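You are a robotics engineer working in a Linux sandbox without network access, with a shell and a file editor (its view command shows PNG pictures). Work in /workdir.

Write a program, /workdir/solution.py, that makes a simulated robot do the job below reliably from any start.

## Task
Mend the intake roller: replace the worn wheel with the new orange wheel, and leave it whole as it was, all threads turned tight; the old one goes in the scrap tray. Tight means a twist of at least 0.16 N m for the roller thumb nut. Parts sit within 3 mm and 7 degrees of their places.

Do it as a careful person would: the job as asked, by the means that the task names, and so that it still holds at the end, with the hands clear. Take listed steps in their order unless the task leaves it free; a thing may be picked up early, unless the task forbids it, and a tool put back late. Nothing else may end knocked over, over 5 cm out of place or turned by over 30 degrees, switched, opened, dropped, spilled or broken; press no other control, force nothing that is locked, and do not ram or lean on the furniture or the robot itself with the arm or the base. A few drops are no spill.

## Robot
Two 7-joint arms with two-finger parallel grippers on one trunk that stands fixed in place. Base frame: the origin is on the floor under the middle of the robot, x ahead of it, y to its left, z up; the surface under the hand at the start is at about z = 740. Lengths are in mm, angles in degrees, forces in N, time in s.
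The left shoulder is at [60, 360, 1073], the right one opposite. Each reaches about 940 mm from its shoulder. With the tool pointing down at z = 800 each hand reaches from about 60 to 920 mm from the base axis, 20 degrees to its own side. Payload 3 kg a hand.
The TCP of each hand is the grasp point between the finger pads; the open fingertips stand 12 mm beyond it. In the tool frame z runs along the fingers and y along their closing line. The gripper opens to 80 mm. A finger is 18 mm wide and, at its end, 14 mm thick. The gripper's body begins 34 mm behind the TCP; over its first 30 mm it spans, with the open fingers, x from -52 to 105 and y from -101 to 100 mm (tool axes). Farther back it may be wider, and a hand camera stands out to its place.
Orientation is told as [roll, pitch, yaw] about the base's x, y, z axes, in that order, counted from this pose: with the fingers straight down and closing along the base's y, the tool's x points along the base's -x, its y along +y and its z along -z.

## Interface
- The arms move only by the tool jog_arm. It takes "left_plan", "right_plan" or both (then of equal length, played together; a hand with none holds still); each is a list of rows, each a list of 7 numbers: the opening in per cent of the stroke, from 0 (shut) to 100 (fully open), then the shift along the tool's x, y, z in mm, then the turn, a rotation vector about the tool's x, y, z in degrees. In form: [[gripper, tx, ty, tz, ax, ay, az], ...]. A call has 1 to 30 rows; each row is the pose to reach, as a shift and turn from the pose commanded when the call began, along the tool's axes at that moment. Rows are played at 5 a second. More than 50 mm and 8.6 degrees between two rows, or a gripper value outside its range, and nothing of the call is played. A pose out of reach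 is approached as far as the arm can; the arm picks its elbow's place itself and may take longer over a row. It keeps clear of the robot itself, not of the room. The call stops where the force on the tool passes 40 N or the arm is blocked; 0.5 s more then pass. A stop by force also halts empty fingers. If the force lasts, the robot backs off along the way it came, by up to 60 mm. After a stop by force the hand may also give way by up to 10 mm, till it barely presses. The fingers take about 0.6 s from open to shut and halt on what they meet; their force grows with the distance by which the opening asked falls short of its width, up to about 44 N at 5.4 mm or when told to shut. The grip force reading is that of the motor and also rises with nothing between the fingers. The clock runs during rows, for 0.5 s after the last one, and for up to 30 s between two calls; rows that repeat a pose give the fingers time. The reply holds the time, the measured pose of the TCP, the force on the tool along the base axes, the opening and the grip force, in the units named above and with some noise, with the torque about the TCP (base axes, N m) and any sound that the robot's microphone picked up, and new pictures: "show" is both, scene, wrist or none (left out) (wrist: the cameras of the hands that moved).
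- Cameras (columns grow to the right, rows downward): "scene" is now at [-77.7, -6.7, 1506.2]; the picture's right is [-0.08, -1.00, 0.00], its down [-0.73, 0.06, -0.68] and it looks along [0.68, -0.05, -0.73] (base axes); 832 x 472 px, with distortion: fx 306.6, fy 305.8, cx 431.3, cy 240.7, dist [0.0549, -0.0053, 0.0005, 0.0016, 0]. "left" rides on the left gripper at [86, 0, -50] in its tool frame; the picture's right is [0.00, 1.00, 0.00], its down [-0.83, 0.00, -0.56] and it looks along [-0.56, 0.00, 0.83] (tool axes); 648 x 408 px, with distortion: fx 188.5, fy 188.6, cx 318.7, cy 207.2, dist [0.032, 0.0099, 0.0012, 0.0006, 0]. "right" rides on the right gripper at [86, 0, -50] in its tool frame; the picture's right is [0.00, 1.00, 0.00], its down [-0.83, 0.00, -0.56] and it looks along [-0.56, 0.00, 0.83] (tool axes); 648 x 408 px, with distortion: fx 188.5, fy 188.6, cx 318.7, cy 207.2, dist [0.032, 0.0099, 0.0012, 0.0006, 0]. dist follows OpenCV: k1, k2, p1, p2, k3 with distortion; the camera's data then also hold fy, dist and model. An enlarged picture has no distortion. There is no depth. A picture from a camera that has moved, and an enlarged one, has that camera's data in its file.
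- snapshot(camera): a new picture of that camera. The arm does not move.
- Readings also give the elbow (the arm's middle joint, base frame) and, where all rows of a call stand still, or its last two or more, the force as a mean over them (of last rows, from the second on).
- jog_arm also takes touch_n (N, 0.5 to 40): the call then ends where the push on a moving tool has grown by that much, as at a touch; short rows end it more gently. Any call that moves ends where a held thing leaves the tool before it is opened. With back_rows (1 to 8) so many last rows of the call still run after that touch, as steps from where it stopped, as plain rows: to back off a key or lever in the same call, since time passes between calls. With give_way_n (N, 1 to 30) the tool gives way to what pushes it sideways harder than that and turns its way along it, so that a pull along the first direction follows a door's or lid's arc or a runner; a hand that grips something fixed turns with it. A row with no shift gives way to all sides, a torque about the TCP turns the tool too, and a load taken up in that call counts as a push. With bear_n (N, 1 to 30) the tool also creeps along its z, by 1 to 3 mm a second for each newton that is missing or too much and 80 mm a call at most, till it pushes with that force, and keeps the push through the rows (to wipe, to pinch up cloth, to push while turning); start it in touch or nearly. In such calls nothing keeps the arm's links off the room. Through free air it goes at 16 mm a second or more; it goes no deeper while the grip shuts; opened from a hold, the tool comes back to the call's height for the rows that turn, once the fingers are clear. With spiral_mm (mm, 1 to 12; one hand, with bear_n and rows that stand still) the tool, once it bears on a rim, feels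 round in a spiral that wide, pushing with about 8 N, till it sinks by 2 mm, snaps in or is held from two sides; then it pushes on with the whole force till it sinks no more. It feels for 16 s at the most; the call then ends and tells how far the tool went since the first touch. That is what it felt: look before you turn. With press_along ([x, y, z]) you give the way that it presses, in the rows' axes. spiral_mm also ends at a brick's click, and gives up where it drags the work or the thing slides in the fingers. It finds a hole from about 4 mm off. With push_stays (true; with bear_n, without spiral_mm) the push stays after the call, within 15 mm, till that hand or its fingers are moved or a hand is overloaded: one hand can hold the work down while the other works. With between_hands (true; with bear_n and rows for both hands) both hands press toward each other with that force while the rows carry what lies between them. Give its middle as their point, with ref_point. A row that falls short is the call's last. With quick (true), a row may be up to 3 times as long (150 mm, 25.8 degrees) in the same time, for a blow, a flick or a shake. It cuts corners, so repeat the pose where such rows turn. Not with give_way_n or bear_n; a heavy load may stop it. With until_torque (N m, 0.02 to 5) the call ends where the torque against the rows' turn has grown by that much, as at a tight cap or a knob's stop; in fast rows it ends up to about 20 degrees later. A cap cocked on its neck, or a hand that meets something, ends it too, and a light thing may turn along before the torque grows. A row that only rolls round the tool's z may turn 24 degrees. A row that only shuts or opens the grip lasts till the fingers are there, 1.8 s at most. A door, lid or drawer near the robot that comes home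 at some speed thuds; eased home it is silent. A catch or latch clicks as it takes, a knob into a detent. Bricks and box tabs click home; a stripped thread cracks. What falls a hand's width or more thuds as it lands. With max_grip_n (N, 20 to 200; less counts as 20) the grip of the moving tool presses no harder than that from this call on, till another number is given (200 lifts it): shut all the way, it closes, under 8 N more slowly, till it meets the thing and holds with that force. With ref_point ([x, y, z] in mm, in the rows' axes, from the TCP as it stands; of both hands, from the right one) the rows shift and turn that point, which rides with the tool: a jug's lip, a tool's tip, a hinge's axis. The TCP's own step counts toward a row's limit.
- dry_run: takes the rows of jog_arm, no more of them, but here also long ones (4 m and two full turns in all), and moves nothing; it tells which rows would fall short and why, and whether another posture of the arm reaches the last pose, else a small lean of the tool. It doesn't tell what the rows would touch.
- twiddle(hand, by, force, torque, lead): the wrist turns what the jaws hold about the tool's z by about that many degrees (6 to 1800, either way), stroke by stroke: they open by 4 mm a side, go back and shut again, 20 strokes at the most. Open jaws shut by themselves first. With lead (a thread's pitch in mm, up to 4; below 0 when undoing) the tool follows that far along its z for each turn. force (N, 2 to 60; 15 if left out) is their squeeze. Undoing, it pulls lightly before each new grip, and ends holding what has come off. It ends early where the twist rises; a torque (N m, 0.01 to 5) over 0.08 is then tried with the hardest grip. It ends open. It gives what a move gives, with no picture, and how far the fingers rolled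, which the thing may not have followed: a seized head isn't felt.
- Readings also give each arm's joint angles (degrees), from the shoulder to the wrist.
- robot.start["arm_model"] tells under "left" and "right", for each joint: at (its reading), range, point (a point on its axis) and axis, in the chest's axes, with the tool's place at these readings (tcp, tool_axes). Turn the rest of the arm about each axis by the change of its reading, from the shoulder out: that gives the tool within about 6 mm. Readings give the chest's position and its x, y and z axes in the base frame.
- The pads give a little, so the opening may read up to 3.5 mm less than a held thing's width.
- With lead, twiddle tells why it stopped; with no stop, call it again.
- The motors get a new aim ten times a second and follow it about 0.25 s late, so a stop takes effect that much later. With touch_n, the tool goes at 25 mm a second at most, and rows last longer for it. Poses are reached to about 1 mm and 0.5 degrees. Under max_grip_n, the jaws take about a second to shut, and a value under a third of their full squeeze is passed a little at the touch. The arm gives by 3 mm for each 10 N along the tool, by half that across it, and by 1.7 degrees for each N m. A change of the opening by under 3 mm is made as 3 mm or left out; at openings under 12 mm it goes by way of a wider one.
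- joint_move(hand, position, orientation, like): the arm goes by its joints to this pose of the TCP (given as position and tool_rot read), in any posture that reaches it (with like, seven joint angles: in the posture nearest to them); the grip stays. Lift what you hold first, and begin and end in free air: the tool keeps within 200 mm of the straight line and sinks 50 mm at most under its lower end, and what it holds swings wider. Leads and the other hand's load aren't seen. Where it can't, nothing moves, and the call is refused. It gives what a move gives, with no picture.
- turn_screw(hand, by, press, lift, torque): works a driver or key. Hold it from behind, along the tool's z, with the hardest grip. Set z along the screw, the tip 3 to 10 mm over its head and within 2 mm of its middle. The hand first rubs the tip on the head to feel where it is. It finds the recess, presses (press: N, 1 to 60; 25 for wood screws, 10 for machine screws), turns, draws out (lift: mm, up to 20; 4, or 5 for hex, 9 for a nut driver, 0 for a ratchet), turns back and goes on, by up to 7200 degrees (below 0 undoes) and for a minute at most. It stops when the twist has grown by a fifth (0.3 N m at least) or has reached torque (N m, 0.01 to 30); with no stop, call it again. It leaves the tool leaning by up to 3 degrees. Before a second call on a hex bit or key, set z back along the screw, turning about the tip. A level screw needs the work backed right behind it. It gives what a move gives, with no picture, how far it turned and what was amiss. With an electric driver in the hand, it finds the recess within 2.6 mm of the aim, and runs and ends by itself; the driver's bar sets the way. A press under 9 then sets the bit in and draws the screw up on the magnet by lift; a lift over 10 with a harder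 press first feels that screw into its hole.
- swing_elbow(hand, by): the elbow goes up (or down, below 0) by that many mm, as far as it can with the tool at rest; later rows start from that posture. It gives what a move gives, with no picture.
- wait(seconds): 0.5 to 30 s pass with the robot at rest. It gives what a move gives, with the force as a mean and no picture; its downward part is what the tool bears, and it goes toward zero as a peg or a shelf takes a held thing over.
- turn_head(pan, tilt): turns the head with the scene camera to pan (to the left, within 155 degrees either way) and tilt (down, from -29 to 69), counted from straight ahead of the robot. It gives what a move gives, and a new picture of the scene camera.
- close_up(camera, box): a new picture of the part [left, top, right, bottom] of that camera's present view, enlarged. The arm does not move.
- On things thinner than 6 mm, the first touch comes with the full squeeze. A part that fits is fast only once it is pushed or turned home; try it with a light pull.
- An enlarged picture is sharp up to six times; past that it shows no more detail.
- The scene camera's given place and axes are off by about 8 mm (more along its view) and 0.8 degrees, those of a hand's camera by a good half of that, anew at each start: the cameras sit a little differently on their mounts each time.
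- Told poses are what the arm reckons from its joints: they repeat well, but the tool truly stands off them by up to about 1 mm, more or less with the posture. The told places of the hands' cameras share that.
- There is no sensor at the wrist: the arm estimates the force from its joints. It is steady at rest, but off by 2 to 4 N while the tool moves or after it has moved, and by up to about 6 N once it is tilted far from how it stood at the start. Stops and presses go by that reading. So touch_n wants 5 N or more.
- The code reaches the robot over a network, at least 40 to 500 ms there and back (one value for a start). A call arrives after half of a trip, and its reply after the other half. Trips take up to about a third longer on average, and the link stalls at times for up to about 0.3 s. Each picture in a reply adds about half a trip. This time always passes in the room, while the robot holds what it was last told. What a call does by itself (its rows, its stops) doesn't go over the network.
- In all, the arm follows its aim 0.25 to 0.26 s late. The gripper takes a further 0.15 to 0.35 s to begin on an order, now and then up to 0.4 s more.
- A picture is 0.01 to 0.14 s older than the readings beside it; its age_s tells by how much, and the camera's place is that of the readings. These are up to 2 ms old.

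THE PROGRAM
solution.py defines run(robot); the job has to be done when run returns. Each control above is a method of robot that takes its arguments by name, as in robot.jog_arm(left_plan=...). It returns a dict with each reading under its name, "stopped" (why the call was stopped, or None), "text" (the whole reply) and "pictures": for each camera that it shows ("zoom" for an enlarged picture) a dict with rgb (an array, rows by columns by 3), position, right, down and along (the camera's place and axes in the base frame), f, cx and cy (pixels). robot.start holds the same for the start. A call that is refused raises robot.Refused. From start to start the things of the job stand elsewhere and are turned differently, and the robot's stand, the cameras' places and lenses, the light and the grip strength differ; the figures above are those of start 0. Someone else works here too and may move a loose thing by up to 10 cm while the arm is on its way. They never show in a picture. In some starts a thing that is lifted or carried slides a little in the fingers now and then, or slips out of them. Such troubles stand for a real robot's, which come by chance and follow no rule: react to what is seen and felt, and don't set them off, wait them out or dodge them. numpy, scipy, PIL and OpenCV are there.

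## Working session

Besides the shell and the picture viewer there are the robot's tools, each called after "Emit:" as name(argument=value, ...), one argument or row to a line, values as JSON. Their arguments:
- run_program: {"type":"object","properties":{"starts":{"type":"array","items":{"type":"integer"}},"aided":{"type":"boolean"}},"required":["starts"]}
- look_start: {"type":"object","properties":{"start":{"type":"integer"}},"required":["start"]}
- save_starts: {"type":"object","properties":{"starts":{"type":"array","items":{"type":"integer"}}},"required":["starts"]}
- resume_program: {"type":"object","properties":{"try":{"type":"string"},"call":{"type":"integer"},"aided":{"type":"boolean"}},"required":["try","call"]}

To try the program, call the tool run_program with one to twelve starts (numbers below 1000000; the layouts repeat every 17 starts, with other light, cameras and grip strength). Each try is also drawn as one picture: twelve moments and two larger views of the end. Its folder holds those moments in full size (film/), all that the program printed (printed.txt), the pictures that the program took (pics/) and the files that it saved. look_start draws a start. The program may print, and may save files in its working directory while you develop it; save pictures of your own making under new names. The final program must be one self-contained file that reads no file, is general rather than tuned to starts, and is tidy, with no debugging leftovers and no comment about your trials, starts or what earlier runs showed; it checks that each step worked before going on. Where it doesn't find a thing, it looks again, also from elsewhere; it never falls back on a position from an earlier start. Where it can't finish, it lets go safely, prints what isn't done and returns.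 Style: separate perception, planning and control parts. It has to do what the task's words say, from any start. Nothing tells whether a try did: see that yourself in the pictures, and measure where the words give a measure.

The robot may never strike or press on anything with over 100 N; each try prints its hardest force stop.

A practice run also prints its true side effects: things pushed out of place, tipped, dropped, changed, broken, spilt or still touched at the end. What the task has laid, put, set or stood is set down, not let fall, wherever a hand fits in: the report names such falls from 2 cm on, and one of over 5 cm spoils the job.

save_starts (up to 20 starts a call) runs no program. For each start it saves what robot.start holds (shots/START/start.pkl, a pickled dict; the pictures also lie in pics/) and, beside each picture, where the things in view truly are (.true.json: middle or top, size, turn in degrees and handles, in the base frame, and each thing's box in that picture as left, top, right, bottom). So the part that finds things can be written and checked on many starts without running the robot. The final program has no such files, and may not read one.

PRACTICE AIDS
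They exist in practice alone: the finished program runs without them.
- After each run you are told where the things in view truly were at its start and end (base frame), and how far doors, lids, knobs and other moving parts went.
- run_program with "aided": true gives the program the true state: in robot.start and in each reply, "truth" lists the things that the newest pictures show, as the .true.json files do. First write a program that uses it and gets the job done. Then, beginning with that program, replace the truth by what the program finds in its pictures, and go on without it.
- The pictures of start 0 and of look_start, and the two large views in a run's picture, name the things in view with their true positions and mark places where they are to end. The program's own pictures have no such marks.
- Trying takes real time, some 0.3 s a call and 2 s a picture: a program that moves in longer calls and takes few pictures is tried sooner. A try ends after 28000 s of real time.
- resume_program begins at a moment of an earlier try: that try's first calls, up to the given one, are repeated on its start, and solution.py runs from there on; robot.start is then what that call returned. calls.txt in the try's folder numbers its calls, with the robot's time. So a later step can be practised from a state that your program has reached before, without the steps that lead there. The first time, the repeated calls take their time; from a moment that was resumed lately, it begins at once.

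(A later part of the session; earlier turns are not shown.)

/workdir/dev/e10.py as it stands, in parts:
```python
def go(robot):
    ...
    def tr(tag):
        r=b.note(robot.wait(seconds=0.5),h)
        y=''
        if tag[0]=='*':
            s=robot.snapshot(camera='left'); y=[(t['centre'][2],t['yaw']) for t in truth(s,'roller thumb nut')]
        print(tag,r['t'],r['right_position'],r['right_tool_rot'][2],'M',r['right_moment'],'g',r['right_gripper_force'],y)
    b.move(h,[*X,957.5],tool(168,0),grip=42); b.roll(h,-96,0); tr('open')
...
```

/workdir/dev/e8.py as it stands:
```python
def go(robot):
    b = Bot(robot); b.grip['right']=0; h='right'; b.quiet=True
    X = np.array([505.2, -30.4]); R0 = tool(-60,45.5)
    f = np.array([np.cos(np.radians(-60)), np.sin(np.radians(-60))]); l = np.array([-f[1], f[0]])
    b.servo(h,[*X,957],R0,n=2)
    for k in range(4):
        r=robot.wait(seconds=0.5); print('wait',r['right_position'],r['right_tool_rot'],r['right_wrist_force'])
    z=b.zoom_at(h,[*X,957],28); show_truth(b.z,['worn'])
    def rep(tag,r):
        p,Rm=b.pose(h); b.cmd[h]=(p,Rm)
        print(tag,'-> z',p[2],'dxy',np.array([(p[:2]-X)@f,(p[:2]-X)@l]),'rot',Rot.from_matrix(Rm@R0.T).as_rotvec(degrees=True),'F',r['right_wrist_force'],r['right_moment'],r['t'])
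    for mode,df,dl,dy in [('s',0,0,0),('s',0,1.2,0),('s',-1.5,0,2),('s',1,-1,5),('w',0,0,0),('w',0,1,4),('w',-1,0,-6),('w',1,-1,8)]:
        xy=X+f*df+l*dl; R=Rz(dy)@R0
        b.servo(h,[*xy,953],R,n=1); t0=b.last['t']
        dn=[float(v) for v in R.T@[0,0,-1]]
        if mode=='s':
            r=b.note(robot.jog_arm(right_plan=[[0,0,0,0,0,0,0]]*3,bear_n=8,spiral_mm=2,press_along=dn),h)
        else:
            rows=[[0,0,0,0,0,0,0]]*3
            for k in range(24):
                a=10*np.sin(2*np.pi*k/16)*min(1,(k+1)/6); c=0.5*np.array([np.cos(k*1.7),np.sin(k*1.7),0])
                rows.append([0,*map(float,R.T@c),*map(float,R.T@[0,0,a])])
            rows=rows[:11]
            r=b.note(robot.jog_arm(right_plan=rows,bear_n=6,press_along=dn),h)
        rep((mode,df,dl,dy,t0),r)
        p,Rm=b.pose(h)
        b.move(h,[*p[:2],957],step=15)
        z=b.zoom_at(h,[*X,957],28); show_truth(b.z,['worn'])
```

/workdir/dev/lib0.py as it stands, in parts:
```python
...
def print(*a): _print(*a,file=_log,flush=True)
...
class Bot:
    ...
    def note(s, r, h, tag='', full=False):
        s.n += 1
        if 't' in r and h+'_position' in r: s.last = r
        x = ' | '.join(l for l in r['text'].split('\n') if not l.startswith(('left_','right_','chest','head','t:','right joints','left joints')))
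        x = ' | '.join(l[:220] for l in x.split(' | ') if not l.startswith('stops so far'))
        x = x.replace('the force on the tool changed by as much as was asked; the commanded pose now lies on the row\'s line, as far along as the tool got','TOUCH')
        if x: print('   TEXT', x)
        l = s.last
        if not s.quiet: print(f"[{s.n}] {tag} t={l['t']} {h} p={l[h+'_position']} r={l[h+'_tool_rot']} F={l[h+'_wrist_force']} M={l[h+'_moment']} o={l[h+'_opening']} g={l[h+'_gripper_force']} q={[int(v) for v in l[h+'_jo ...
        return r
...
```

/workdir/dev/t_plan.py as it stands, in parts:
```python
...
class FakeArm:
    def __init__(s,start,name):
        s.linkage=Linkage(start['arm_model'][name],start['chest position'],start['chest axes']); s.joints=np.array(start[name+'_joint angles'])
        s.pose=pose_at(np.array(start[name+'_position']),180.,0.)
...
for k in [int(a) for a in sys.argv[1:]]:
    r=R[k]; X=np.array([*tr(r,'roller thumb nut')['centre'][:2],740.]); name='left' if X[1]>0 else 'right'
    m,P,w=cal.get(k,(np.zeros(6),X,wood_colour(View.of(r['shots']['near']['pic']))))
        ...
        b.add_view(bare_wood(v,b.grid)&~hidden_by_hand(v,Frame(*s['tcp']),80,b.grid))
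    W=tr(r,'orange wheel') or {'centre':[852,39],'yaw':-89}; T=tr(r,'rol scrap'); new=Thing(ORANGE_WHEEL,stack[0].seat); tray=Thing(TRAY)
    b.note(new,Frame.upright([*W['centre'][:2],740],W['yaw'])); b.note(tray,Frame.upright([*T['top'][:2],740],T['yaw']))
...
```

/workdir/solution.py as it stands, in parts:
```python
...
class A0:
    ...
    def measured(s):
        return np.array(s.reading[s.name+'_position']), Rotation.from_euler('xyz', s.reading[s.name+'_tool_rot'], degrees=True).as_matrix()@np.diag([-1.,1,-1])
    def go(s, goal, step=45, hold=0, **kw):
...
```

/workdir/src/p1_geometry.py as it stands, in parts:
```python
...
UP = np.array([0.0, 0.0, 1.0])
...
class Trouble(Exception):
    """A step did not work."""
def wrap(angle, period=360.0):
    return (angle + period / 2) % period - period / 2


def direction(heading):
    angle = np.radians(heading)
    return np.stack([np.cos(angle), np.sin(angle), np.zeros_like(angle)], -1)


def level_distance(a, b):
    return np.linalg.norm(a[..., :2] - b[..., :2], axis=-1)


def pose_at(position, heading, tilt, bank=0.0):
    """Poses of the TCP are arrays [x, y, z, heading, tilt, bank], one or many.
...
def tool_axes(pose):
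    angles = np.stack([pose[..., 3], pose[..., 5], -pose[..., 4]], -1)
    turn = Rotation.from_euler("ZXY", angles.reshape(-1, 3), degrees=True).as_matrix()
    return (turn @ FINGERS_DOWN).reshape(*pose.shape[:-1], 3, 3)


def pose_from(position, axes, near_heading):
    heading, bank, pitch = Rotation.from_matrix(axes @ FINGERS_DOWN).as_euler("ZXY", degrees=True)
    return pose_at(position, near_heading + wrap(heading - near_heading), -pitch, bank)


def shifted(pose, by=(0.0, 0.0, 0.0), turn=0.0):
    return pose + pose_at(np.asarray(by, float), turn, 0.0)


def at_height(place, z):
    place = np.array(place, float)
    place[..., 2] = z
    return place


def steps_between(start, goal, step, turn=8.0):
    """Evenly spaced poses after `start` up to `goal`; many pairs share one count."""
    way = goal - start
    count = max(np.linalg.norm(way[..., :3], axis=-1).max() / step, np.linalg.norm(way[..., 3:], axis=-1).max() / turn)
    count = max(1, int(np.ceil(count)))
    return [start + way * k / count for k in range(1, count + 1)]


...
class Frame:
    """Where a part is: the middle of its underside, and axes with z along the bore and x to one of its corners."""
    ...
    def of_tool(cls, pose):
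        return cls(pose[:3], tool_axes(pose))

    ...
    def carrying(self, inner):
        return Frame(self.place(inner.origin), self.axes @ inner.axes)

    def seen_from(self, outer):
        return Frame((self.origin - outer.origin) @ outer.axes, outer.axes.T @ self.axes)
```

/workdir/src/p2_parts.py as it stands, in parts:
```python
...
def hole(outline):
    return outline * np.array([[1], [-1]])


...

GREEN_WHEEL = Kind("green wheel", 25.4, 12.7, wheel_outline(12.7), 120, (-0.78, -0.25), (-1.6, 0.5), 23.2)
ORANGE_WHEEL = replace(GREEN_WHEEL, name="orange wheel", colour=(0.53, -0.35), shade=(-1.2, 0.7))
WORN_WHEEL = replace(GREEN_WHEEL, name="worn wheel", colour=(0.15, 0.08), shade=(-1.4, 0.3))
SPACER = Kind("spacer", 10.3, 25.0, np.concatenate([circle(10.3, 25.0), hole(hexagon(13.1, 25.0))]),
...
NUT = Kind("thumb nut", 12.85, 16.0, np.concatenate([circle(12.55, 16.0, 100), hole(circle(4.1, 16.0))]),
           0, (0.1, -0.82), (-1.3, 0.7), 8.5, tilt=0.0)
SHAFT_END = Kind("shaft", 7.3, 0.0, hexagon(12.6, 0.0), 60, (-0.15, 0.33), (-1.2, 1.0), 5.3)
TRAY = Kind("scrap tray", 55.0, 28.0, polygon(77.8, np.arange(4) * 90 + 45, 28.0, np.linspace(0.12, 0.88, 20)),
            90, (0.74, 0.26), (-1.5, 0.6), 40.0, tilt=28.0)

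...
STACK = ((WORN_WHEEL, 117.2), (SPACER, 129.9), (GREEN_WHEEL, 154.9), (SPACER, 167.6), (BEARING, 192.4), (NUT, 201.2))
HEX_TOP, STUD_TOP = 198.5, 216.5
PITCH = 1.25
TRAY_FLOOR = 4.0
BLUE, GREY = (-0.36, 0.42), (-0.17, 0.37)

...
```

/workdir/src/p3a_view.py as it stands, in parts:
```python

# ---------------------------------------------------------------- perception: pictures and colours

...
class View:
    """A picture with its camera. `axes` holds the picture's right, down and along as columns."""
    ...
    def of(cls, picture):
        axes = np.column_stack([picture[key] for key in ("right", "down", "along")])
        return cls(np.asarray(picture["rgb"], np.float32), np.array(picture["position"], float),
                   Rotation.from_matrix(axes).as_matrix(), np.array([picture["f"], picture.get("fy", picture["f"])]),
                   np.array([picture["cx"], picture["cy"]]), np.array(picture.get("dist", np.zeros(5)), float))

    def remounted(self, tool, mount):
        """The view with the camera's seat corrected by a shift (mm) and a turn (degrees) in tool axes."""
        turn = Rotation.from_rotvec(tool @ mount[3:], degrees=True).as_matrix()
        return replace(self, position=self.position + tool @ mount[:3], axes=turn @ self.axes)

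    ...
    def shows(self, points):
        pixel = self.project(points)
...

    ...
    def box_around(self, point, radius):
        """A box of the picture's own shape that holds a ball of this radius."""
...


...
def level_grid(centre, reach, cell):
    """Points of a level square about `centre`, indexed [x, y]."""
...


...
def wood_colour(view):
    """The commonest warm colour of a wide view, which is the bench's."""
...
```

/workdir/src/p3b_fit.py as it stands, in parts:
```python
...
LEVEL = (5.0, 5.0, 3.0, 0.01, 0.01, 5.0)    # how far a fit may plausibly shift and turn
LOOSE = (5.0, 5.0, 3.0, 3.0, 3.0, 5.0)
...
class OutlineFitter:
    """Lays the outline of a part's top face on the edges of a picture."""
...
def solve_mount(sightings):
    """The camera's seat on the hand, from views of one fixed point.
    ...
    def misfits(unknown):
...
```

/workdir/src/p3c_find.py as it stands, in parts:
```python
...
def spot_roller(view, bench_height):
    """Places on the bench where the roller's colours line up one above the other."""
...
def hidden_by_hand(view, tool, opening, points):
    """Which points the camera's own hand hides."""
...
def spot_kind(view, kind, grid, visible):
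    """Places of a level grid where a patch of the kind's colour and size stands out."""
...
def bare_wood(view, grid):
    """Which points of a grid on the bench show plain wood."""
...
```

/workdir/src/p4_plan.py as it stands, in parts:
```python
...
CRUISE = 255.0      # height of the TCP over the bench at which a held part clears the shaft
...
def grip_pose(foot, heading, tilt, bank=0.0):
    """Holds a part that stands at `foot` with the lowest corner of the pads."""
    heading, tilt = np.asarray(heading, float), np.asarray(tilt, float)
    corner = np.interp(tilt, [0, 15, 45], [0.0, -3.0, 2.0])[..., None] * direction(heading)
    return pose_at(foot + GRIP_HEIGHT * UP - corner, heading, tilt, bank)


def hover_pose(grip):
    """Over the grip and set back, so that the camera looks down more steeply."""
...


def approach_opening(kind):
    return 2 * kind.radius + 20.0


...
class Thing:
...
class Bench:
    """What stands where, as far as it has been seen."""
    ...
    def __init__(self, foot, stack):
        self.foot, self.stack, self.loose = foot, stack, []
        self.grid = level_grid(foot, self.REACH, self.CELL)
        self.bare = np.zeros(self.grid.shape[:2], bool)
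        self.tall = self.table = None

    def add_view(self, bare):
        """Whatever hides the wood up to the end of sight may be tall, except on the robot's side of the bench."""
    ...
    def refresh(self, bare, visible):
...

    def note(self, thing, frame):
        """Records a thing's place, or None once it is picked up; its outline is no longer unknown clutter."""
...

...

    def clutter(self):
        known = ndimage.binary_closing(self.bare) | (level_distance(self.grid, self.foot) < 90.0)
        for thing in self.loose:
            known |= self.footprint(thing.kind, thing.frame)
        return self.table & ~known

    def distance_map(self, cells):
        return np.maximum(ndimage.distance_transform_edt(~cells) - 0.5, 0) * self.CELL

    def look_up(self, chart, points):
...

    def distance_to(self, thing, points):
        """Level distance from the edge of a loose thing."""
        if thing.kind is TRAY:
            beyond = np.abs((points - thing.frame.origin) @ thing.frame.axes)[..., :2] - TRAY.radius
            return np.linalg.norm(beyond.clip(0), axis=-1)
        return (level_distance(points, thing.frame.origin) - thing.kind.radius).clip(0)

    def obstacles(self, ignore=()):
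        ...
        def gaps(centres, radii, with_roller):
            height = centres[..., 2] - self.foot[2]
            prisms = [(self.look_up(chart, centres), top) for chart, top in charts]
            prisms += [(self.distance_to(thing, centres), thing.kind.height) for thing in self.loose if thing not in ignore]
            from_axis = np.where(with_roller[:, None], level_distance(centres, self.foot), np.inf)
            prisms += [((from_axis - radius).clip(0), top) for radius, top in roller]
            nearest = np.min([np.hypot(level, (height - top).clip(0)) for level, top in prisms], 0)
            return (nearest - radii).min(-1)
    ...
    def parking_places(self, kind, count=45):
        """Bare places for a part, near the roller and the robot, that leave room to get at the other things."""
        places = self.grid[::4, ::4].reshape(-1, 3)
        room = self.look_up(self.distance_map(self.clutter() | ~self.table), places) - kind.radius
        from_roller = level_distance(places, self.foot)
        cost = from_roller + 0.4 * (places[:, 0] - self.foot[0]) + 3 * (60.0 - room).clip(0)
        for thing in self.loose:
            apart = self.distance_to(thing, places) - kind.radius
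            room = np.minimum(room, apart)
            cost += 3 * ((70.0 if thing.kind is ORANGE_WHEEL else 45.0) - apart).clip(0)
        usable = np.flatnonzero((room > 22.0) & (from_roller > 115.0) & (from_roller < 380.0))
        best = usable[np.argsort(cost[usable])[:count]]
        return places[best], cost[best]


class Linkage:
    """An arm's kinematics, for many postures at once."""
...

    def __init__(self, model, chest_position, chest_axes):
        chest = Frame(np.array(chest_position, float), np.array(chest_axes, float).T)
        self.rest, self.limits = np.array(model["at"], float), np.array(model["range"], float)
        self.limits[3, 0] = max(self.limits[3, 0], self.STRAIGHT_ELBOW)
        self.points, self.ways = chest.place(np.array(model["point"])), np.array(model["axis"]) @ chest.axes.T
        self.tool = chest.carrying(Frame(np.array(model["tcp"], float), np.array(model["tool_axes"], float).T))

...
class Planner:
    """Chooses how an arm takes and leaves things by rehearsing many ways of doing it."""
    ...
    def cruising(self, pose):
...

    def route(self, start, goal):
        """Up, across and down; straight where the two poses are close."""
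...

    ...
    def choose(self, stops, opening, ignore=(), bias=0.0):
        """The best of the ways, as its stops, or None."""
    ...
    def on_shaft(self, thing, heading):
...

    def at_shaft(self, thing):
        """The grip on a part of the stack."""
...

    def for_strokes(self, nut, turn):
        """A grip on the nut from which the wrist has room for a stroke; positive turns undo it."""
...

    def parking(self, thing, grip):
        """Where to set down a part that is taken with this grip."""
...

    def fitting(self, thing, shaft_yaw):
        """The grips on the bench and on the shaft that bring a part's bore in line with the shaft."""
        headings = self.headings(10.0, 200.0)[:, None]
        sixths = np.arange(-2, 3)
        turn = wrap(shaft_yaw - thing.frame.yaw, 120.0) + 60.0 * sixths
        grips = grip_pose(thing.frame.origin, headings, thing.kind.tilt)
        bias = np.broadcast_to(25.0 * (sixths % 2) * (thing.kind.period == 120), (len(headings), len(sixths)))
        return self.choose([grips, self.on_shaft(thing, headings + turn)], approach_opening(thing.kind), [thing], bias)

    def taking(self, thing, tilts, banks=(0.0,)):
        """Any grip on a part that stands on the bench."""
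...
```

```bash
cd /workdir; python3 - <<'E'
s=open('src/p4_plan.py').read()
s=s.replace('''        self.bare = np.zeros(self.grid.shape[:2], bool)
        self.tall = self.table = None
''','''        self.bare, self.tall, self.table = np.zeros((3, *self.grid.shape[:2]), bool)
''')
s=s.replace('''        return np.maximum(ndimage.distance_transform_edt(~cells) - 0.5, 0) * self.CELL
''','''        if not cells.any():
            return np.full(cells.shape, np.inf)
        return np.maximum(ndimage.distance_transform_edt(~cells) - 0.5, 0) * self.CELL
''')
s=s.replace('''        """Level distance from the edge of a loose thing."""
        if thing.kind is TRAY:
            beyond = np.abs((points - thing.frame.origin) @ thing.frame.axes)[..., :2] - TRAY.radius
            return np.linalg.norm(beyond.clip(0), axis=-1)
''','''        """Level distance from the edge of a loose thing; below zero inside the tray."""
        if thing.kind is TRAY:
            beyond = np.abs((points - thing.frame.origin) @ thing.frame.axes)[..., :2] - TRAY.radius
            return np.linalg.norm(beyond.clip(0), axis=-1) + beyond.max(-1).clip(None, 0)
''')
s=s.replace('''            prisms += [(self.distance_to(thing, centres), thing.kind.height) for thing in self.loose if thing not in ignore]
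''','''            prisms += [((np.abs(self.distance_to(thing, centres) + 1.5) - 1.5).clip(0), thing.kind.height)
                       for thing in self.loose if thing not in ignore]
''')
s=s.replace('''        cost = from_roller + 0.4 * (places[:, 0] - self.foot[0]) + 3 * (60.0 - room).clip(0)
''','''        from_edge = self.look_up(self.distance_map(~self.table), places)
        cost = from_roller + 0.3 * (places[:, 0] - self.foot[0]) + 3 * (60.0 - room).clip(0) + (150.0 - from_edge).clip(0)
''')
s=s.replace("corner = np.interp(tilt, [0, 15, 45], [0.0, -3.0, 2.0])","corner = np.interp(tilt, [0, 15, 45], [0.0, -3.0, 1.0])")
s+='''
    def dropping(self, hold, tray):
        """Where a held wheel meets the tray's floor. A more upright hand clears the rim; the wheel then slants a little."""
        heading, tilt = np.meshgrid(self.headings(10.0, 200.0), (28.0, 18.0, 8.0), indexing="ij")
        poses = pose_at(np.zeros(3), heading, tilt)
        axes = tool_axes(poses)
        middle, upright = axes @ hold.place(UP * WORN_WHEEL.height / 2), np.abs(axes[..., 2, :] @ hold.axes[:, 2])
        below = WORN_WHEEL.radius * np.sqrt(1 - upright ** 2) + WORN_WHEEL.height / 2 * upright
        poses = shifted(poses, tray.frame.origin + (TRAY_FLOOR + below[..., None]) * UP - middle)
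        way = self.choose([poses], 2 * WORN_WHEEL.radius + 8.0, bias=3.0 * (28.0 - tilt))
        return way and way[0]

    def viewpoint(self, point, heading, tilt, height=CRUISE):
        """A pose over a point, as near to the wished heading as the arm allows."""
        headings = self.headings(10.0)
        poses = pose_at(at_height(point, self.bench.foot[2] + height), headings, tilt)
        way = self.choose([poses], self.arm.opening, bias=0.0 if heading is None else 4.0 * np.abs(wrap(headings - heading)))
        return way and way[0]
'''
open('src/p4_plan.py','w').write(s)
s=open('src/p2_parts.py').read()
s=s.replace("90, (0.74, 0.26), (-1.5, 0.6), 40.0, tilt=28.0)","90, (0.74, 0.26), (-1.5, 0.6), 40.0)")
open('src/p2_parts.py','w').write(s)
E
cat > src/p5_control.py <<'E'


# ---------------------------------------------------------------- control

class Slipped(Trouble):
    """What the hand held has left it."""


class Arm:
    """One arm. `pose` and `opening` are what was last commanded."""
    STROKE = 80.0

    def __init__(self, robot, name):
        start = robot.start
        self.robot, self.name, self.reading = robot, name, start
        self.linkage = Linkage(start["arm_model"][name], start["chest position"], start["chest axes"])
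        self.pose = pose_at(np.zeros(3), 180.0, 0.0)
        self.pose, self.opening, self.held_width = self.measured(), self.STROKE, None

    @property
    def joints(self):
        return np.array(self.reading[f"{self.name}_joint angles"], float)

    @property
    def width(self):
        return self.reading[f"{self.name}_opening"]

    def measured(self):
        turn = Rotation.from_euler("xyz", self.reading[f"{self.name}_tool_rot"], degrees=True).as_matrix()
        return pose_from(np.array(self.reading[f"{self.name}_position"], float), turn @ np.diag([-1.0, 1.0, -1.0]), self.pose[3])

    def play(self, poses, **options):
        """One call through the poses. Returns why it was stopped, if it was."""
        axes, goals = tool_axes(self.pose), np.array(poses)
        turns = Rotation.from_matrix(axes.T @ tool_axes(goals)).as_rotvec(degrees=True)
        for before, turn in zip(turns, turns[1:]):
            if np.linalg.norm(turn - before) > 180:
                turn -= 360 * turn / (np.linalg.norm(turn) + 1e-9)
        share = np.full((len(goals), 1), 100 * min(self.opening / self.STROKE, 1.0))
        rows = np.hstack([share, (goals[:, :3] - self.pose[:3]) @ axes, turns])
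        self.reading = self.robot.jog_arm(**{f"{self.name}_plan": rows.tolist()}, **options)
        stopped = self.reading["stopped"]
        self.pose = goals[-1]
        if stopped or "bear_n" in options:
            self.pose = self.measured()
        if self.held_width is not None and self.width < self.held_width - 6.0:
            self.held_width = None
            raise Slipped("the part slipped out of the hand")
        return stopped

    def move(self, *goals, step=40.0, settle=False):
        """Through free air. With `settle`, the last pose is met as closely as the readings tell."""
        poses = [self.pose]
        for goal in goals:
            if np.abs(goal - poses[-1]).max() > 1e-6:
                poses += steps_between(poses[-1], goal, step) + [goal]
        poses = poses[1:len(poses) - (not settle)] or [self.pose]
        for first in range(0, len(poses), 30):
            stopped = self.play(poses[first:first + 30])
            if stopped or np.linalg.norm(self.measured()[:3] - self.pose[:3]) > 6.0:
                self.pose = self.measured()
                raise Trouble(f"the {self.name} arm did not get through: {stopped or 'out of reach'}")
        for _ in range(2 * settle):
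            if np.abs(self.measured() - goals[-1]).max() < 0.35:
                break
            self.pose = self.measured()
            self.play([goals[-1]] * 2)

    def feel_to(self, goal, force=6.0):
        """Goes slowly toward the goal. Returns whether it met something."""
        return bool(self.play(steps_between(self.pose, goal, 5.0)[-30:], touch_n=force))

    def roll(self, turn, rise=0.0, step=24.0, **options):
        """Turns the upright hand about its own axis; positive is anticlockwise from above."""
        return self.play(steps_between(self.pose, shifted(self.pose, rise * UP, turn), 5.0, step - 1e-3 * (step < 24)), **options)

    def search_down(self, width):
        """Bears on a rim and feels round for the hole."""
        self.play([self.pose] * 3, bear_n=8, spiral_mm=width, press_along=(-tool_axes(self.pose)[2]).tolist())

    def open(self, opening):
        self.held_width = None
        if abs(opening - self.opening) > 0.5:
            self.opening = min(opening, self.STROKE)
            self.play([self.pose])

    def grip(self, width, force=30.0):
        """Shuts the fingers. Returns whether they hold something of that width."""
        self.opening = 0.0
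        self.play([self.pose], max_grip_n=force)
        if self.width > width + 2.5:
            self.play([self.pose] * 3)
        if -4.0 < self.width - width < 2.5:
            self.held_width = self.width
        return self.held_width is not None


class HandCamera:
    """Takes an arm's pictures and corrects them for how the camera really sits."""

    def __init__(self, robot, arm):
        self.robot, self.arm = robot, arm
        self.first = View.of(robot.start["pictures"][arm.name])
        self.seat = Frame(self.first.position, self.first.axes).seen_from(Frame.of_tool(arm.measured()))
        self.mount, self.wood = np.zeros(6), wood_colour(self.first)

    def corrected(self, view):
        """The view as it truly was taken, and the tool's frame at that moment."""
        tool = Frame(view.position, view.axes).carrying(Frame.upright(np.zeros(3)).seen_from(self.seat))
        return replace(view.remounted(tool.axes, self.mount), wood=self.wood), tool

    def foreseen(self, pose=None):
        place = Frame.of_tool(self.arm.measured() if pose is None else pose).carrying(self.seat)
        return self.corrected(replace(self.first, position=place.origin, axes=place.axes))

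    def sees(self, point, radius):
        view, tool = self.foreseen()
        rim = point + radius * direction(np.arange(8) * 45.0)
        return view.shows(rim).all() and not hidden_by_hand(view, tool, self.arm.width, rim).any()

    def wide(self):
        return View.of(self.robot.snapshot(camera=self.arm.name)["pictures"][self.arm.name])

    def close_up(self, point, radius):
        box = self.foreseen()[0].box_around(point, radius)
        return View.of(self.robot.close_up(camera=self.arm.name, box=box)["pictures"]["zoom"])
E
cat > src/p6_job.py <<'E'


# ---------------------------------------------------------------- the job

STROKE_TURN = 288.0
NUT_GRIP = 40.0         # N; enough to hold a twist well over what is asked
NUT_TWIST = 0.3         # N m
NUT_LEAD_IN = 11.0      # the nut meets the stud this far over its seat
TRIES = 5


class Mender:
    def __init__(self, robot):
        self.robot = robot
        self.arms = {name: Arm(robot, name) for name in ("left", "right")}
        self.cameras = {name: HandCamera(robot, arm) for name, arm in self.arms.items()}
        self.parts = [Thing(kind, seat) for kind, seat in STACK]
        self.new_wheel, self.tray = Thing(ORANGE_WHEEL, self.parts[0].seat), Thing(TRAY)
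        self.arm = self.camera = self.bench = self.planner = None
        self.shaft_yaw = 0.0
        self.held = self.hold = None    # the part in the hand, and its frame in tool axes

    def steps(self):
        worn, *above, nut = self.parts
        yield "find the roller, the new wheel and the tray", self.survey, ()
        yield "take off the thumb nut", self.take_off, (nut,)
        for part in reversed(above):
            yield f"take off the {part.kind.name}", self.take_off, (part,)
        yield "put the worn wheel in the scrap tray", self.scrap, (worn,)
        for part in (self.new_wheel, *above):
            yield f"put on the {part.kind.name}", self.put_on, (part,)
        yield "screw on the thumb nut", self.screw_on, (nut,)

    # ------------------------------------------------------------ getting about

    def travel(self, goal, settle=False):
        if goal is None:
            raise Trouble("the arm has no clear way there")
        self.arm.move(*self.planner.route(self.arm.pose, goal), settle=settle)

    def rise(self):
        if self.arm.pose[2] < self.planner.cruising(self.arm.pose)[2]:
            self.arm.move(self.planner.cruising(self.arm.pose), step=25.0)

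    def stand_by(self, arm):
        side = 1 if arm.name == "left" else -1
        arm.move(at_height(arm.pose, 1200.0), pose_at(np.array([330.0, 480.0 * side, 1200.0]), arm.pose[3], 0.0))

    # ------------------------------------------------------------ looking

    def survey(self):
        for foot in self.roller_candidates():
            name = "left" if foot[1] > 0 else "right"
            self.stand_by(self.arms["right" if name == "left" else "left"])
            self.arm, self.camera = self.arms[name], self.cameras[name]
            if self.measure_roller(foot):
                break
        else:
            raise Trouble("the roller was not found")
        self.find(self.new_wheel)
        self.find(self.tray)

    def roller_candidates(self):
        view = View.of(self.robot.start["pictures"]["scene"])
        yield from spot_roller(replace(view, wood=wood_colour(view)), BENCH_HEIGHT)[:2]
        for arm in self.arms.values():
            self.stand_by(arm)
        for pan in (0.0, 25.0, -25.0):
            view = View.of(self.robot.turn_head(pan=pan, tilt=45.0)["pictures"]["scene"])
            yield from spot_roller(replace(view, wood=wood_colour(view)), BENCH_HEIGHT)[:2]

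    def use_bench(self, foot):
        self.bench = Bench(foot, list(self.parts))
        self.planner = Planner(self.arm, self.bench)

    def measure_roller(self, foot):
        """Views the nut from several sides. That gives the roller's axis, the camera's true seat and a map of the bench."""
        camera, nut, side = self.camera, self.parts[-1], 1 if self.arm.name == "right" else -1
        outward = np.degrees(np.arctan2(*(foot - self.arm.linkage.points[0])[1::-1]))
        tour = ((180.0, 0.0, 300.0), (outward - 100 * side, 0.0, 275.0), (outward - 70 * side, 45.0, CRUISE),
                (outward - 35 * side, 45.0, 330.0), (outward + 20 * side, 45.0, CRUISE), (outward, 0.0, 275.0))
        sightings, wide_views = [], []
        self.use_bench(foot)
        for heading, tilt, height in tour:
            pose = self.planner.viewpoint(foot, heading, tilt, height)
            if pose is None:
                continue
            self.arm.move(at_height(pose, max(pose[2], self.arm.pose[2])), pose, pose)
            wide_views.append(camera.wide())
            camera.wood = np.median([wood_colour(view) for view in wide_views], 0)
            if not sightings:
                near = [place for place in spot_roller(camera.corrected(wide_views[-1])[0], BENCH_HEIGHT)
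                        if level_distance(place, foot) < 70.0]
                foot = near[0] if near else foot
            told = camera.close_up(foot + (nut.seat + NUT.height) * UP, 30.0 if sightings else 42.0)
            view, tool = camera.corrected(told)
            fit = OutlineFitter(view, NUT).fit(Frame.upright(foot + nut.seat * UP), 10.0 if len(sightings) > 1 else 24.0,
                                               (5.0, 5.0, 8.0, 0.01, 0.01, 0.01), np.arange(-16.0, 17.0, 8.0))
            self.trace("nut", view, NUT, fit)
            if fit.share > 0.55:
                sightings.append((told, tool.axes, told.position + (fit.frame.origin - view.position) @ view.axes @ told.axes.T))
                camera.mount, seat, misfits = solve_mount(sightings)
                if misfits.max() > 1.5:
                    sightings.pop(misfits.argmax())
                    camera.mount, seat, _ = solve_mount(sightings)
                foot = seat - nut.seat * UP
        if len(sightings) < 4:
            return False
        self.use_bench(foot)
        for told in wide_views:
            view, tool = camera.corrected(told)
            self.bench.add_view(bare_wood(view, self.bench.grid) & ~hidden_by_hand(view, tool, self.arm.width, self.bench.grid))
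        return True

    def look_round(self):
        """A wide view, which also brings the map of the bench up to date."""
        view, tool = self.camera.corrected(self.camera.wide())
        grid = self.bench.grid
        steep = level_distance(grid, view.position) < 1.2 * (view.position[2] - grid[..., 2])
        visible = view.shows(grid) & steep & ~hidden_by_hand(view, tool, self.arm.width, grid)
        self.bench.refresh(bare_wood(view, grid), visible & ~self.bench.behind_roller(view.position, grid))
        return view, tool

    def inspect(self, kind, guess, reach=6.0, freedom=LEVEL, least=0.6):
        """The frame of a part that a close-up shows near the guess, or None."""
        view, _ = self.camera.corrected(self.camera.close_up(guess.place(kind.height * UP), 1.3 * kind.radius + reach + 3.0))
        fit = OutlineFitter(view, kind).fit(guess, reach, freedom)
        self.trace("inspect", view, kind, fit)
        return fit.frame if fit.share >= least else None

    def vantages(self, thing):
        """Moves from one place to look for a thing from to the next."""
        self.rise()
        if self.arm.pose[4] > 20:
            yield
        around = [self.bench.foot + 170.0 * direction(np.array(angle)) for angle in (180.0, 90.0, -90.0)]
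        wishes = [(thing.frame.origin, None)] * (thing.frame is not None) + [(self.bench.foot, heading) for heading in (-60.0, 60.0)]
        for point, heading in wishes + [(point, 0.0) for point in around]:
            pose = self.planner.viewpoint(point, heading, 45.0)
            if pose is not None:
                self.travel(pose)
                yield

    def find(self, thing):
        """Searches the bench for a loose thing, from where it was last seen outward."""
        bench, kind = self.bench, thing.kind
        grid = level_grid(bench.foot + kind.height * UP, 450.0, 2.5)
        last = bench.foot if thing.frame is None else thing.frame.origin
        for _ in self.vantages(thing):
            view, tool = self.look_round()
            visible = ~hidden_by_hand(view, tool, self.arm.width, grid) & ~bench.behind_roller(view.position, grid)
            places = [place for place in spot_kind(view, kind, grid, visible) if bench.may_be(thing, place)]
            for place in sorted(places[:6], key=lambda place: level_distance(place, last))[:3]:
                frame = self.inspect(kind, Frame.upright(at_height(place, bench.foot[2])), 9.0)
                if frame is not None:
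                    bench.note(thing, Frame.upright(at_height(frame.origin, bench.foot[2]), frame.yaw))
                    return
        raise Trouble(f"the {kind.name} was not found")

    def confirm(self, thing):
        """Whether a close-up shows the thing at the place on record, which is then made exact."""
        frame = self.inspect(thing.kind, thing.frame)
        if frame is not None:
            self.bench.note(thing, Frame.upright(at_height(frame.origin, self.bench.foot[2]), frame.yaw))
        return frame is not None

    def measure_shaft(self):
        frame = self.inspect(SHAFT_END, Frame.upright(self.bench.foot + HEX_TOP * UP), 1.6)
        if frame is None:
            raise Trouble("the shaft's end was not seen")
        self.shaft_yaw = frame.yaw

    def check_hold(self):
        """Measures how the held part lies in the hand."""
        kind = self.held.kind
        guess = Frame.of_tool(self.arm.measured()).carrying(self.hold)
        view, tool = self.camera.corrected(self.camera.close_up(guess.place(kind.height * UP), 1.3 * kind.radius + 10.0))
        fit = OutlineFitter(view, kind).fit(guess, 5.0, LOOSE)
        self.trace("hold", view, kind, fit)
        if fit.share >= 0.5:
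            self.hold = fit.frame.seen_from(tool)
        return fit.share >= 0.5

    # ------------------------------------------------------------ taking and leaving

    def take(self, thing, grip, frame, force=30.0):
        """Closes on a part from just above it."""
        self.arm.move(shifted(grip, 12.0 * UP), step=25.0)
        if self.arm.feel_to(grip, 8.0):
            raise Trouble(f"the hand met something at the {thing.kind.name}")
        if not self.arm.grip(2 * thing.kind.radius, force):
            raise Trouble(f"the fingers missed the {thing.kind.name}")
        self.held, self.hold = thing, frame.seen_from(Frame.of_tool(grip))
        self.bench.note(thing, None)

    def let_go(self, clearance=16.0):
        thing, frame = self.held, Frame.of_tool(self.arm.measured()).carrying(self.hold)
        self.held = None
        self.arm.open(2 * thing.kind.radius + clearance)
        return Frame.upright(at_height(frame.origin, self.bench.foot[2]), frame.yaw)

    def lower_until_touch(self, pose):
        self.travel(None if pose is None else shifted(pose, 14.0 * UP))
        if not self.arm.feel_to(shifted(pose, -6.0 * UP)):
            raise Trouble("nothing met the part where it was to be set down")

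    def set_down(self, pose):
        thing = self.held
        self.lower_until_touch(pose)
        self.bench.note(thing, self.let_go())
        self.arm.move(hover_pose(self.arm.pose), step=20.0)
        if not self.confirm(thing):
            self.find(thing)

    def pick_up(self, thing, plan):
        """Takes a part from the bench with the first of the poses that `plan` gives, and returns them."""
        for _ in range(TRIES):
            poses = plan()
            if poses is None:
                return None
            self.arm.open(max(approach_opening(thing.kind), self.arm.opening * (self.arm.pose[2] > poses[0][2] + 100)))
            self.travel(hover_pose(poses[0]))
            planned = thing.frame
            if not self.confirm(thing):
                self.find(thing)
                continue
            self.arm.open(approach_opening(thing.kind))
            grip = shifted(poses[0], thing.frame.origin - planned.origin)
            self.take(thing, grip, thing.frame)
            return poses
        raise Trouble(f"the {thing.kind.name} keeps moving")

    def lift_off_shaft(self, part, grip):
        self.travel(self.planner.cruising(grip), settle=True)
        self.arm.open(approach_opening(part.kind))
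        if part.kind is NUT:
            self.unscrew(part, grip)
        else:
            self.take(part, grip, Frame.upright(self.bench.foot + part.seat * UP, self.shaft_yaw))
        self.rise()
        self.bench.stack.remove(part)
        self.check_hold()

    def take_off(self, part):
        grip = self.planner.for_strokes(part, STROKE_TURN) if part.kind is NUT else self.planner.at_shaft(part)
        if part.kind is not NUT:
            self.travel(None if grip is None else self.planner.cruising(grip))
            self.look_round()
            if part is self.parts[-3]:
                self.measure_shaft()
        self.lift_off_shaft(part, grip)
        self.set_down(self.planner.parking(part, self.arm.pose))

    def scrap(self, wheel):
        grip = self.planner.at_shaft(wheel)
        self.travel(None if grip is None else self.planner.cruising(grip))
        self.find(self.tray)
        self.lift_off_shaft(wheel, self.planner.at_shaft(wheel))
        self.lower_until_touch(self.planner.dropping(self.hold, self.tray))
        frame = self.let_go(8.0)
        self.rise()
        self.inspect(wheel.kind, Frame.upright(frame.origin + TRAY_FLOOR * UP), 15.0)

    def bring_nearer(self, thing):
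        """Moves a part to where the leaning hand can get at it."""
        def plan():
            grip = self.planner.taking(thing, (45.0, 35.0, 25.0, 15.0, 0.0))
            return None if grip is None else [grip]
        if self.pick_up(thing, plan) is None:
            raise Trouble(f"the {thing.kind.name} is out of reach")
        self.rise()
        self.set_down(self.planner.parking(thing, self.arm.pose))

    def fetch(self, part):
        """Brings a part over the shaft, in line with it. Returns the pose that would have it on its seat."""
        def plan():
            if part.kind is not NUT:
                return self.planner.fitting(part, self.shaft_yaw)
            grip = self.planner.taking(part, (0.0,))
            return None if grip is None else [grip]
        poses = self.pick_up(part, plan)
        if poses is None:
            self.bring_nearer(part)
            poses = self.pick_up(part, plan)
        if poses is None:
            raise Trouble(f"the {part.kind.name} is out of reach")
        self.rise()
        self.check_hold()
        grip = self.planner.for_strokes(part, -STROKE_TURN) if part.kind is NUT else poses[1]
        self.travel(None if grip is None else self.planner.cruising(grip), settle=True)
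        self.check_hold()
        now = Frame.of_tool(grip).carrying(self.hold)
        turn = wrap(self.shaft_yaw - now.yaw, 60.0) if part.kind.period else 0.0
        grip = shifted(grip, turn=turn)
        return shifted(grip, self.bench.foot + part.seat * UP - Frame.of_tool(grip).carrying(self.hold).origin)

    def put_on(self, part):
        seated = self.fetch(part)
        arm = self.arm
        arm.move(shifted(seated, (STUD_TOP + 5.0 - part.seat) * UP), step=15.0, settle=True)
        for twist in (0.0, 3.0, -3.0, 6.0, -6.0):
            arm.feel_to(shifted(at_height(arm.pose, seated[2]), -4.0 * UP))
            self.trace("felt", arm.measured()[2] - seated[2])
            if arm.measured()[2] - seated[2] < 3.0:
                break
            arm.move(shifted(at_height(seated, arm.pose[2] + 2.0), turn=twist), settle=True)
            arm.search_down(2.0)
            self.trace("spiral", arm.measured() - seated)
        else:
            raise Trouble(f"the {part.kind.name} does not go onto the shaft")
        self.let_go()
        self.bench.stack.append(part)
        self.rise()
        self.inspect(part.kind, Frame.upright(self.bench.foot + part.seat * UP, self.shaft_yaw), 1.6)

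    # ------------------------------------------------------------ the thumb nut

    def nut_is_caught(self):
        """Tries the held nut with a light pull."""
        arm, rest = self.arm, self.arm.pose
        before = arm.measured()[2]
        arm.play([shifted(rest, 3.0 * UP)] * 2)
        caught = arm.measured()[2] - before < 1.8
        self.trace("pull", arm.measured()[2] - before)
        if caught:
            arm.play([rest])
        return caught

    def regrip_nut(self, start):
        self.arm.open(2 * NUT.radius + 10.0)
        self.arm.roll(start[3] - self.arm.pose[3])
        self.arm.move(at_height(start, self.arm.pose[2]), settle=True)
        if not self.arm.grip(2 * NUT.radius, NUT_GRIP):
            raise Trouble("the fingers missed the thumb nut")

    def unscrew(self, nut, grip):
        self.take(nut, grip, Frame.upright(self.bench.foot + nut.seat * UP), NUT_GRIP)
        for _ in range(16):
            if self.arm.roll(STROKE_TURN, PITCH * STROKE_TURN / 360):
                raise Trouble("the thumb nut jams")
            if not self.nut_is_caught():
                return
            self.regrip_nut(grip)
        raise Trouble("the thumb nut does not come off")

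    def screw_on(self, nut):
        seated = self.fetch(nut)
        arm = self.arm
        arm.move(shifted(seated, (STUD_TOP + 5.0 - nut.seat) * UP), step=15.0, settle=True)
        arm.feel_to(shifted(seated, 5.0 * UP))
        self.trace("felt", arm.measured()[2] - seated[2])
        if arm.measured()[2] - seated[2] > NUT_LEAD_IN + 2.0:
            arm.search_down(2.0)
            self.trace("spiral", arm.measured() - seated)
        for _ in range(3):
            arm.roll(-STROKE_TURN, bear_n=5)
            arm.pose = pose_from(arm.pose[:3], tool_axes(arm.pose), seated[3] - STROKE_TURN)
            self.trace("started", arm.measured() - seated)
            if self.nut_is_caught():
                break
            arm.roll(STROKE_TURN)
        else:
            raise Trouble("the thumb nut does not take the thread")
        start = self.planner.on_shaft(nut, seated[3])
        for _ in range(14):
            self.regrip_nut(start)
            if arm.roll(-STROKE_TURN, -PITCH * STROKE_TURN / 360, until_torque=NUT_TWIST):
                arm.pose[3] = start[3] - (start[3] - arm.pose[3] + 30) % 360 + 30
                self.trace("stopped", arm.measured() - seated)
                self.regrip_nut(start)
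                if arm.roll(-60.0, step=3.0, until_torque=NUT_TWIST):
                    self.trace("tight", arm.measured() - seated)
                    break
        else:
            raise Trouble("the thumb nut does not come tight")
        self.let_go()
        self.bench.stack.append(nut)
        self.rise()
        self.inspect(NUT, Frame.upright(self.bench.foot + nut.seat * UP), 1.6)

    def trace(self, *what):
        pass


def run(robot):
    mender = Mender(robot)
    for name, step, things in mender.steps():
        mender.trace("STEP", name)
        step(*things)
E
python3 - <<'E'
s=open('/workdir/src/p4_plan.py').read()
s=s.replace('''    def clutter(self):''','''    def behind_roller(self, eye, points):
        """Which points the roller hides from a camera."""
        hidden = np.zeros(points.shape[:-1], bool)
        for radius, height in ((58.0, 30.0), (28.0, 90.0), (28.0, 125.0), (28.0, 165.0), (18.0, 210.0)):
            share = (eye[2] - self.foot[2] - height) / (eye[2] - points[..., 2:])
            hidden |= level_distance(eye + share * (points - eye), self.foot) < radius
        return hidden

    def may_be(self, thing, place):
        """Whether a thing could lie at a place, going by what else is known."""
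        others = [other for other in self.loose if other is not thing and other.kind is not TRAY]
        return (self.look_up(self.table & ~self.tall, place)
                and all(level_distance(place, other.frame.origin) > other.kind.radius for other in others))

    def clutter(self):''')
open('/workdir/src/p4_plan.py','w').write(s)
s=open('/workdir/src/p2_parts.py').read()
s=s.replace("PITCH = 1.25\n","PITCH = 1.25\nBENCH_HEIGHT = 740.0    # roughly; it is measured at the roller\n")
open('/workdir/src/p2_parts.py','w').write(s)
E
cat > dev/harness.py <<'E'


# ======== development harness
import pickle, time, traceback, sys
np.set_printoptions(precision=1, suppress=True, linewidth=200)
_LOG=open('log.txt','w')
def log(*a): print(*a,file=_LOG,flush=True)
_NAMES={'green wheel':'green wheel','orange wheel':'orange wheel','worn wheel':'worn wheel','spacer':'roller spacer','bearing':'roller bearing','thumb nut':'roller thumb nut','scrap tray':'rol scrap'}
class Spy:
    def __init__(s,robot): s._r=robot; s.start=robot.start; s.Refused=robot.Refused; s.n=0; s.last=robot.start; s.t=0; s.truth=robot.start.get('truth') or []
    def __getattr__(s,name):
        f=getattr(s._r,name)
        def call(**kw):
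            r=f(**kw); s.n+=1; s.last=r; s.t=r.get('t',s.t)
            if r.get('pictures') and r.get('truth'): s.truth=r['truth']
            x=[l for l in r['text'].split('\n') if l.startswith(('heard','stopped')) or 'reach' in l or 'went' in l]
            x=[l[:170] for l in x if 'changed by as much' not in l]
            if x: log(f'   [{s.n}] t={s.t} TEXT',' | '.join(x))
            if name=='jog_arm':
                h='left' if 'left_plan' in kw else 'right'
                print(s.n,s.t,h,len(kw[h+'_plan']),{k:v for k,v in kw.items() if 'plan' not in k and k!='press_along'},r[h+'_position'],r[h+'_tool_rot'],'F',r[h+'_wrist_force'],'M',r[h+'_moment'],'o',r[h+'_opening'],r[h+'_gripper_force'],[int(v) for v in r[h+'_joint angles']],bool(r['stopped']),file=_CALLS,flush=True)
            return r
        return call
_CALLS=open('moves.txt','w'); _FITS=[]
def _trace(self,tag,*a):
    r=self.robot; head=f'[{r.n}] t={r.t}'
    if a and isinstance(a[0],View):
        view,kind,fit=a[:3]; c=fit.frame.place(UP*kind.height/2); txt=''
        ts=[t for t in r.truth if t['name']==_NAMES.get(kind.name)]; t=None
        if ts:
            t=min(ts,key=lambda t:np.linalg.norm(np.array(t.get('centre') or t['top'])-c)); e=c-np.array(t.get('centre') or t['top'])
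            txt=f"err {e} yaw {wrap(fit.frame.yaw-t['yaw'],60 if kind is not TRAY else 90):.1f} true tilt {t.get('tilt')}"
        extra=''
        if tag=='hold':
            d=fit.frame.origin-Frame.of_tool(self.arm.measured()).carrying(self.hold).origin; extra=f'moved {d} w {self.arm.width}'
        log(head,tag,kind.name,fit.frame.origin,f'yaw {fit.frame.yaw:.1f} lean {fit.frame.lean:.1f} share {fit.share:.2f}',txt,extra)
        _FITS.append(dict(n=r.n,tag=tag,kind=kind.name,view={k:v for k,v in vars(view).items() if k!='rgb'},fit=(fit.frame.origin,fit.frame.axes,fit.share),truth=t,pose=self.arm.measured(),width=self.arm.width))
    else: log(head,tag,*[np.round(v,1) if not isinstance(v,str) else v for v in a])
    if tag=='STEP':
        st={k:v for k,v in vars(self).items() if k in ('parts','new_wheel','tray','bench','shaft_yaw')}
        if self.bench is not None and a[0].startswith('take off the thumb'): log('   foot',self.bench.foot,'mount',self.camera.mount,self.arm.name)
Mender.trace=_trace
_choose=Planner.choose
def _ch(self,*a,**k):
    t0=time.time(); w=_choose(self,*a,**k); n=sys._getframe(1).f_code.co_name
    if n!='viewpoint' or w is None: log('   plan',n,None if w is None else w[-1],getattr(self,'best',None),f'{time.time()-t0:.1f}s')
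    return w
Planner.choose=_ch
_run=run
def run(robot):
    spy=Spy(robot)
    try: _run(spy); log('END ok',spy.t)
    except Exception as e: log('END',spy.n,spy.t,repr(e)); log(traceback.format_exc()[-900:])
    pickle.dump(_FITS,open('fits.pkl','wb'))
E
cat > mk.sh <<'E'
#!/bin/bash
cd /workdir; cat src/p0_head.py src/p1_geometry.py src/p2_parts.py src/p3a_view.py src/p3b_fit.py src/p3c_find.py src/p4_plan.py src/p5_control.py src/p6_job.py "$@" > solution.py; python3 -m py_compile solution.py && python3 -m pyflakes solution.py 2>/dev/null | head
E
chmod +x mk.sh; ./mk.sh dev/harness.py; python3 dev/t_plan.py 0 | cut -c1-200
```

```text
0 right 2.9 nut h120 [68.3, 123.5, 20.3, 92.8, 360.9]; park [-100.   80.] h363 [24.8, 20.7, 75.4]; h283 [42.1, 65.9, 97.0]; park [ -39. -179.] h223 [24.3, 57.0, 97.0]; h263 [33.9, 57.8, 90.7]; park [-
```

Emit:
run_program(
  starts=[3,13],
  aided=true,
)

```text
start 3: the program ran to its end; ended at 23 s after 19 calls; force stops 0; side effects: none; picture: runs/015_start3/film.png
truly, at the start (base frame, mm): roller pulley middle [655.0, -130.0, 787.0], turned -90.0 degrees; roller spacer middle [655.0, -130.0, 807.0], turned -90.0 degrees; green wheel middle [655.0, -130.0, 826.0], turned -90.0 degrees; roller spacer middle [655.0, -130.0, 845.0], turned -90.0 degrees; orange wheel middle [679.0, -308.0, 746.0], turned -87.0 degrees; roller spacer middle [655.0, -130.0, 882.0], turned -90.0 degrees; green wheel middle [655.0, -130.0, 901.0], turned -90.0 degrees; roller spacer middle [655.0, -130.0, 920.0], turned -90.0 degrees; roller bearing middle [655.0, -130.0, 937.0], turned -90.0 degrees; roller thumb nut middle [655.0, -130.0, 950.0], turned -90.0 degrees; worn wheel middle [655.0, -130.0, 864.0],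 turned -90.0 degrees; rol scrap top [626.0, 61.0, 744.0], turned -97.0 degrees
truly, at the end (base frame, mm): roller pulley middle [655.0, -130.0, 787.0], turned -90.0 degrees; roller spacer middle [655.0, -130.0, 807.0], turned -90.0 degrees; green wheel middle [655.0, -130.0, 826.0], turned -90.0 degrees; roller spacer middle [655.0, -130.0, 845.0], turned -90.0 degrees; orange wheel middle [679.0, -308.0, 746.0], turned -87.0 degrees; roller spacer middle [655.0, -130.0, 882.0], turned -90.0 degrees; green wheel middle [655.0, -130.0, 901.0], turned -90.0 degrees; roller spacer middle [655.0, -130.0, 920.0], turned -90.0 degrees; roller bearing middle [655.0, -130.0, 937.0], turned -90.0 degrees; roller thumb nut middle [655.0, -130.0, 950.0], turned -90.0 degrees; worn wheel middle [655.0, -130.0, 864.0], turned -90.0 degrees; rol scrap top [626.0, 61.0, 744.0], turned -97.0 degrees; scrap tray middle [626.0, 61.0, 754.0], turned -97.0 degrees; roller leaflet middle [1011.0, -76.0, 873.0], turned -90.0 degrees; fuse pack middle [655.0, 175.0, 749.0], turned -4.0 degrees; orange breaker middle [653.0, -460.0, 764.0], turned 0.0 degrees

start 13: the program ran to its end; ended at 41 s after 21 calls; force stops 0; side effects: none; picture: runs/015_start13/film.png
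truly, at the start (base frame, mm): roller pulley middle [505.0, -30.0, 787.0], turned -90.0 degrees; green wheel middle [505.0, -30.0, 826.0], turned -90.0 degrees; orange wheel middle [524.0, -225.0, 746.0], turned -149.0 degrees; green wheel middle [505.0, -30.0, 901.0], turned -90.0 degrees; roller spacer middle [505.0, -30.0, 920.0], turned -90.0 degrees; roller bearing middle [505.0, -30.0, 937.0], turned -90.0 degrees; roller thumb nut middle [505.0, -30.0, 950.0], turned -90.0 degrees; worn wheel middle [505.0, -30.0, 864.0], turned -90.0 degrees; rol scrap top [549.0, 145.0, 744.0], turned -100.0 degrees; scrap tray middle [549.0, 145.0, 754.0], turned -100.0 degrees; fuse pack middle [505.0, 275.0, 749.0], turned -4.0 degrees; green spares carton right lid wing middle [614.0, 367.0, 741.0], turned to 0.0 degrees (shut 90.0, open 0.0)
truly, at the end (base frame, mm): roller pulley middle [505.0, -30.0, 787.0], turned -90.0 degrees; green wheel middle [505.0, -30.0, 826.0], turned -90.0 degrees; orange wheel middle [524.0, -225.0, 746.0], turned -149.0 degrees; green wheel middle [505.0, -30.0, 901.0], turned -90.0 degrees; roller spacer middle [505.0, -30.0, 920.0], turned -90.0 degrees; roller bearing middle [505.0, -30.0, 937.0], turned -90.0 degrees; roller thumb nut middle [505.0, -30.0, 950.0], turned -90.0 degrees; worn wheel middle [505.0, -30.0, 864.0], turned -90.0 degrees; rol scrap top [549.0, 145.0, 744.0], turned -100.0 degrees; scrap tray middle [549.0, 145.0, 754.0], turned -100.0 degrees; roller leaflet middle [824.0, -98.0, 873.0], turned -99.0 degrees; fuse pack middle [505.0, 275.0, 749.0], turned -4.0 degrees; orange breaker middle [503.0, -360.0, 764.0], turned 0.0 degrees; orange breaker middle [463.0, -360.0, 764.0], turned 0.0 degrees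; relay middle [559.0, -360.0, 765.0], turned 0.0 degrees; shim tin middle [395.0, 275.0, 749.0], turned -102.0 degrees
truly, parts that move: green spares carton right lid wing turns from 90 (shut) to 0 (open) degrees: 0 at the start, 0 to 0 on the way, 0 at the end
```

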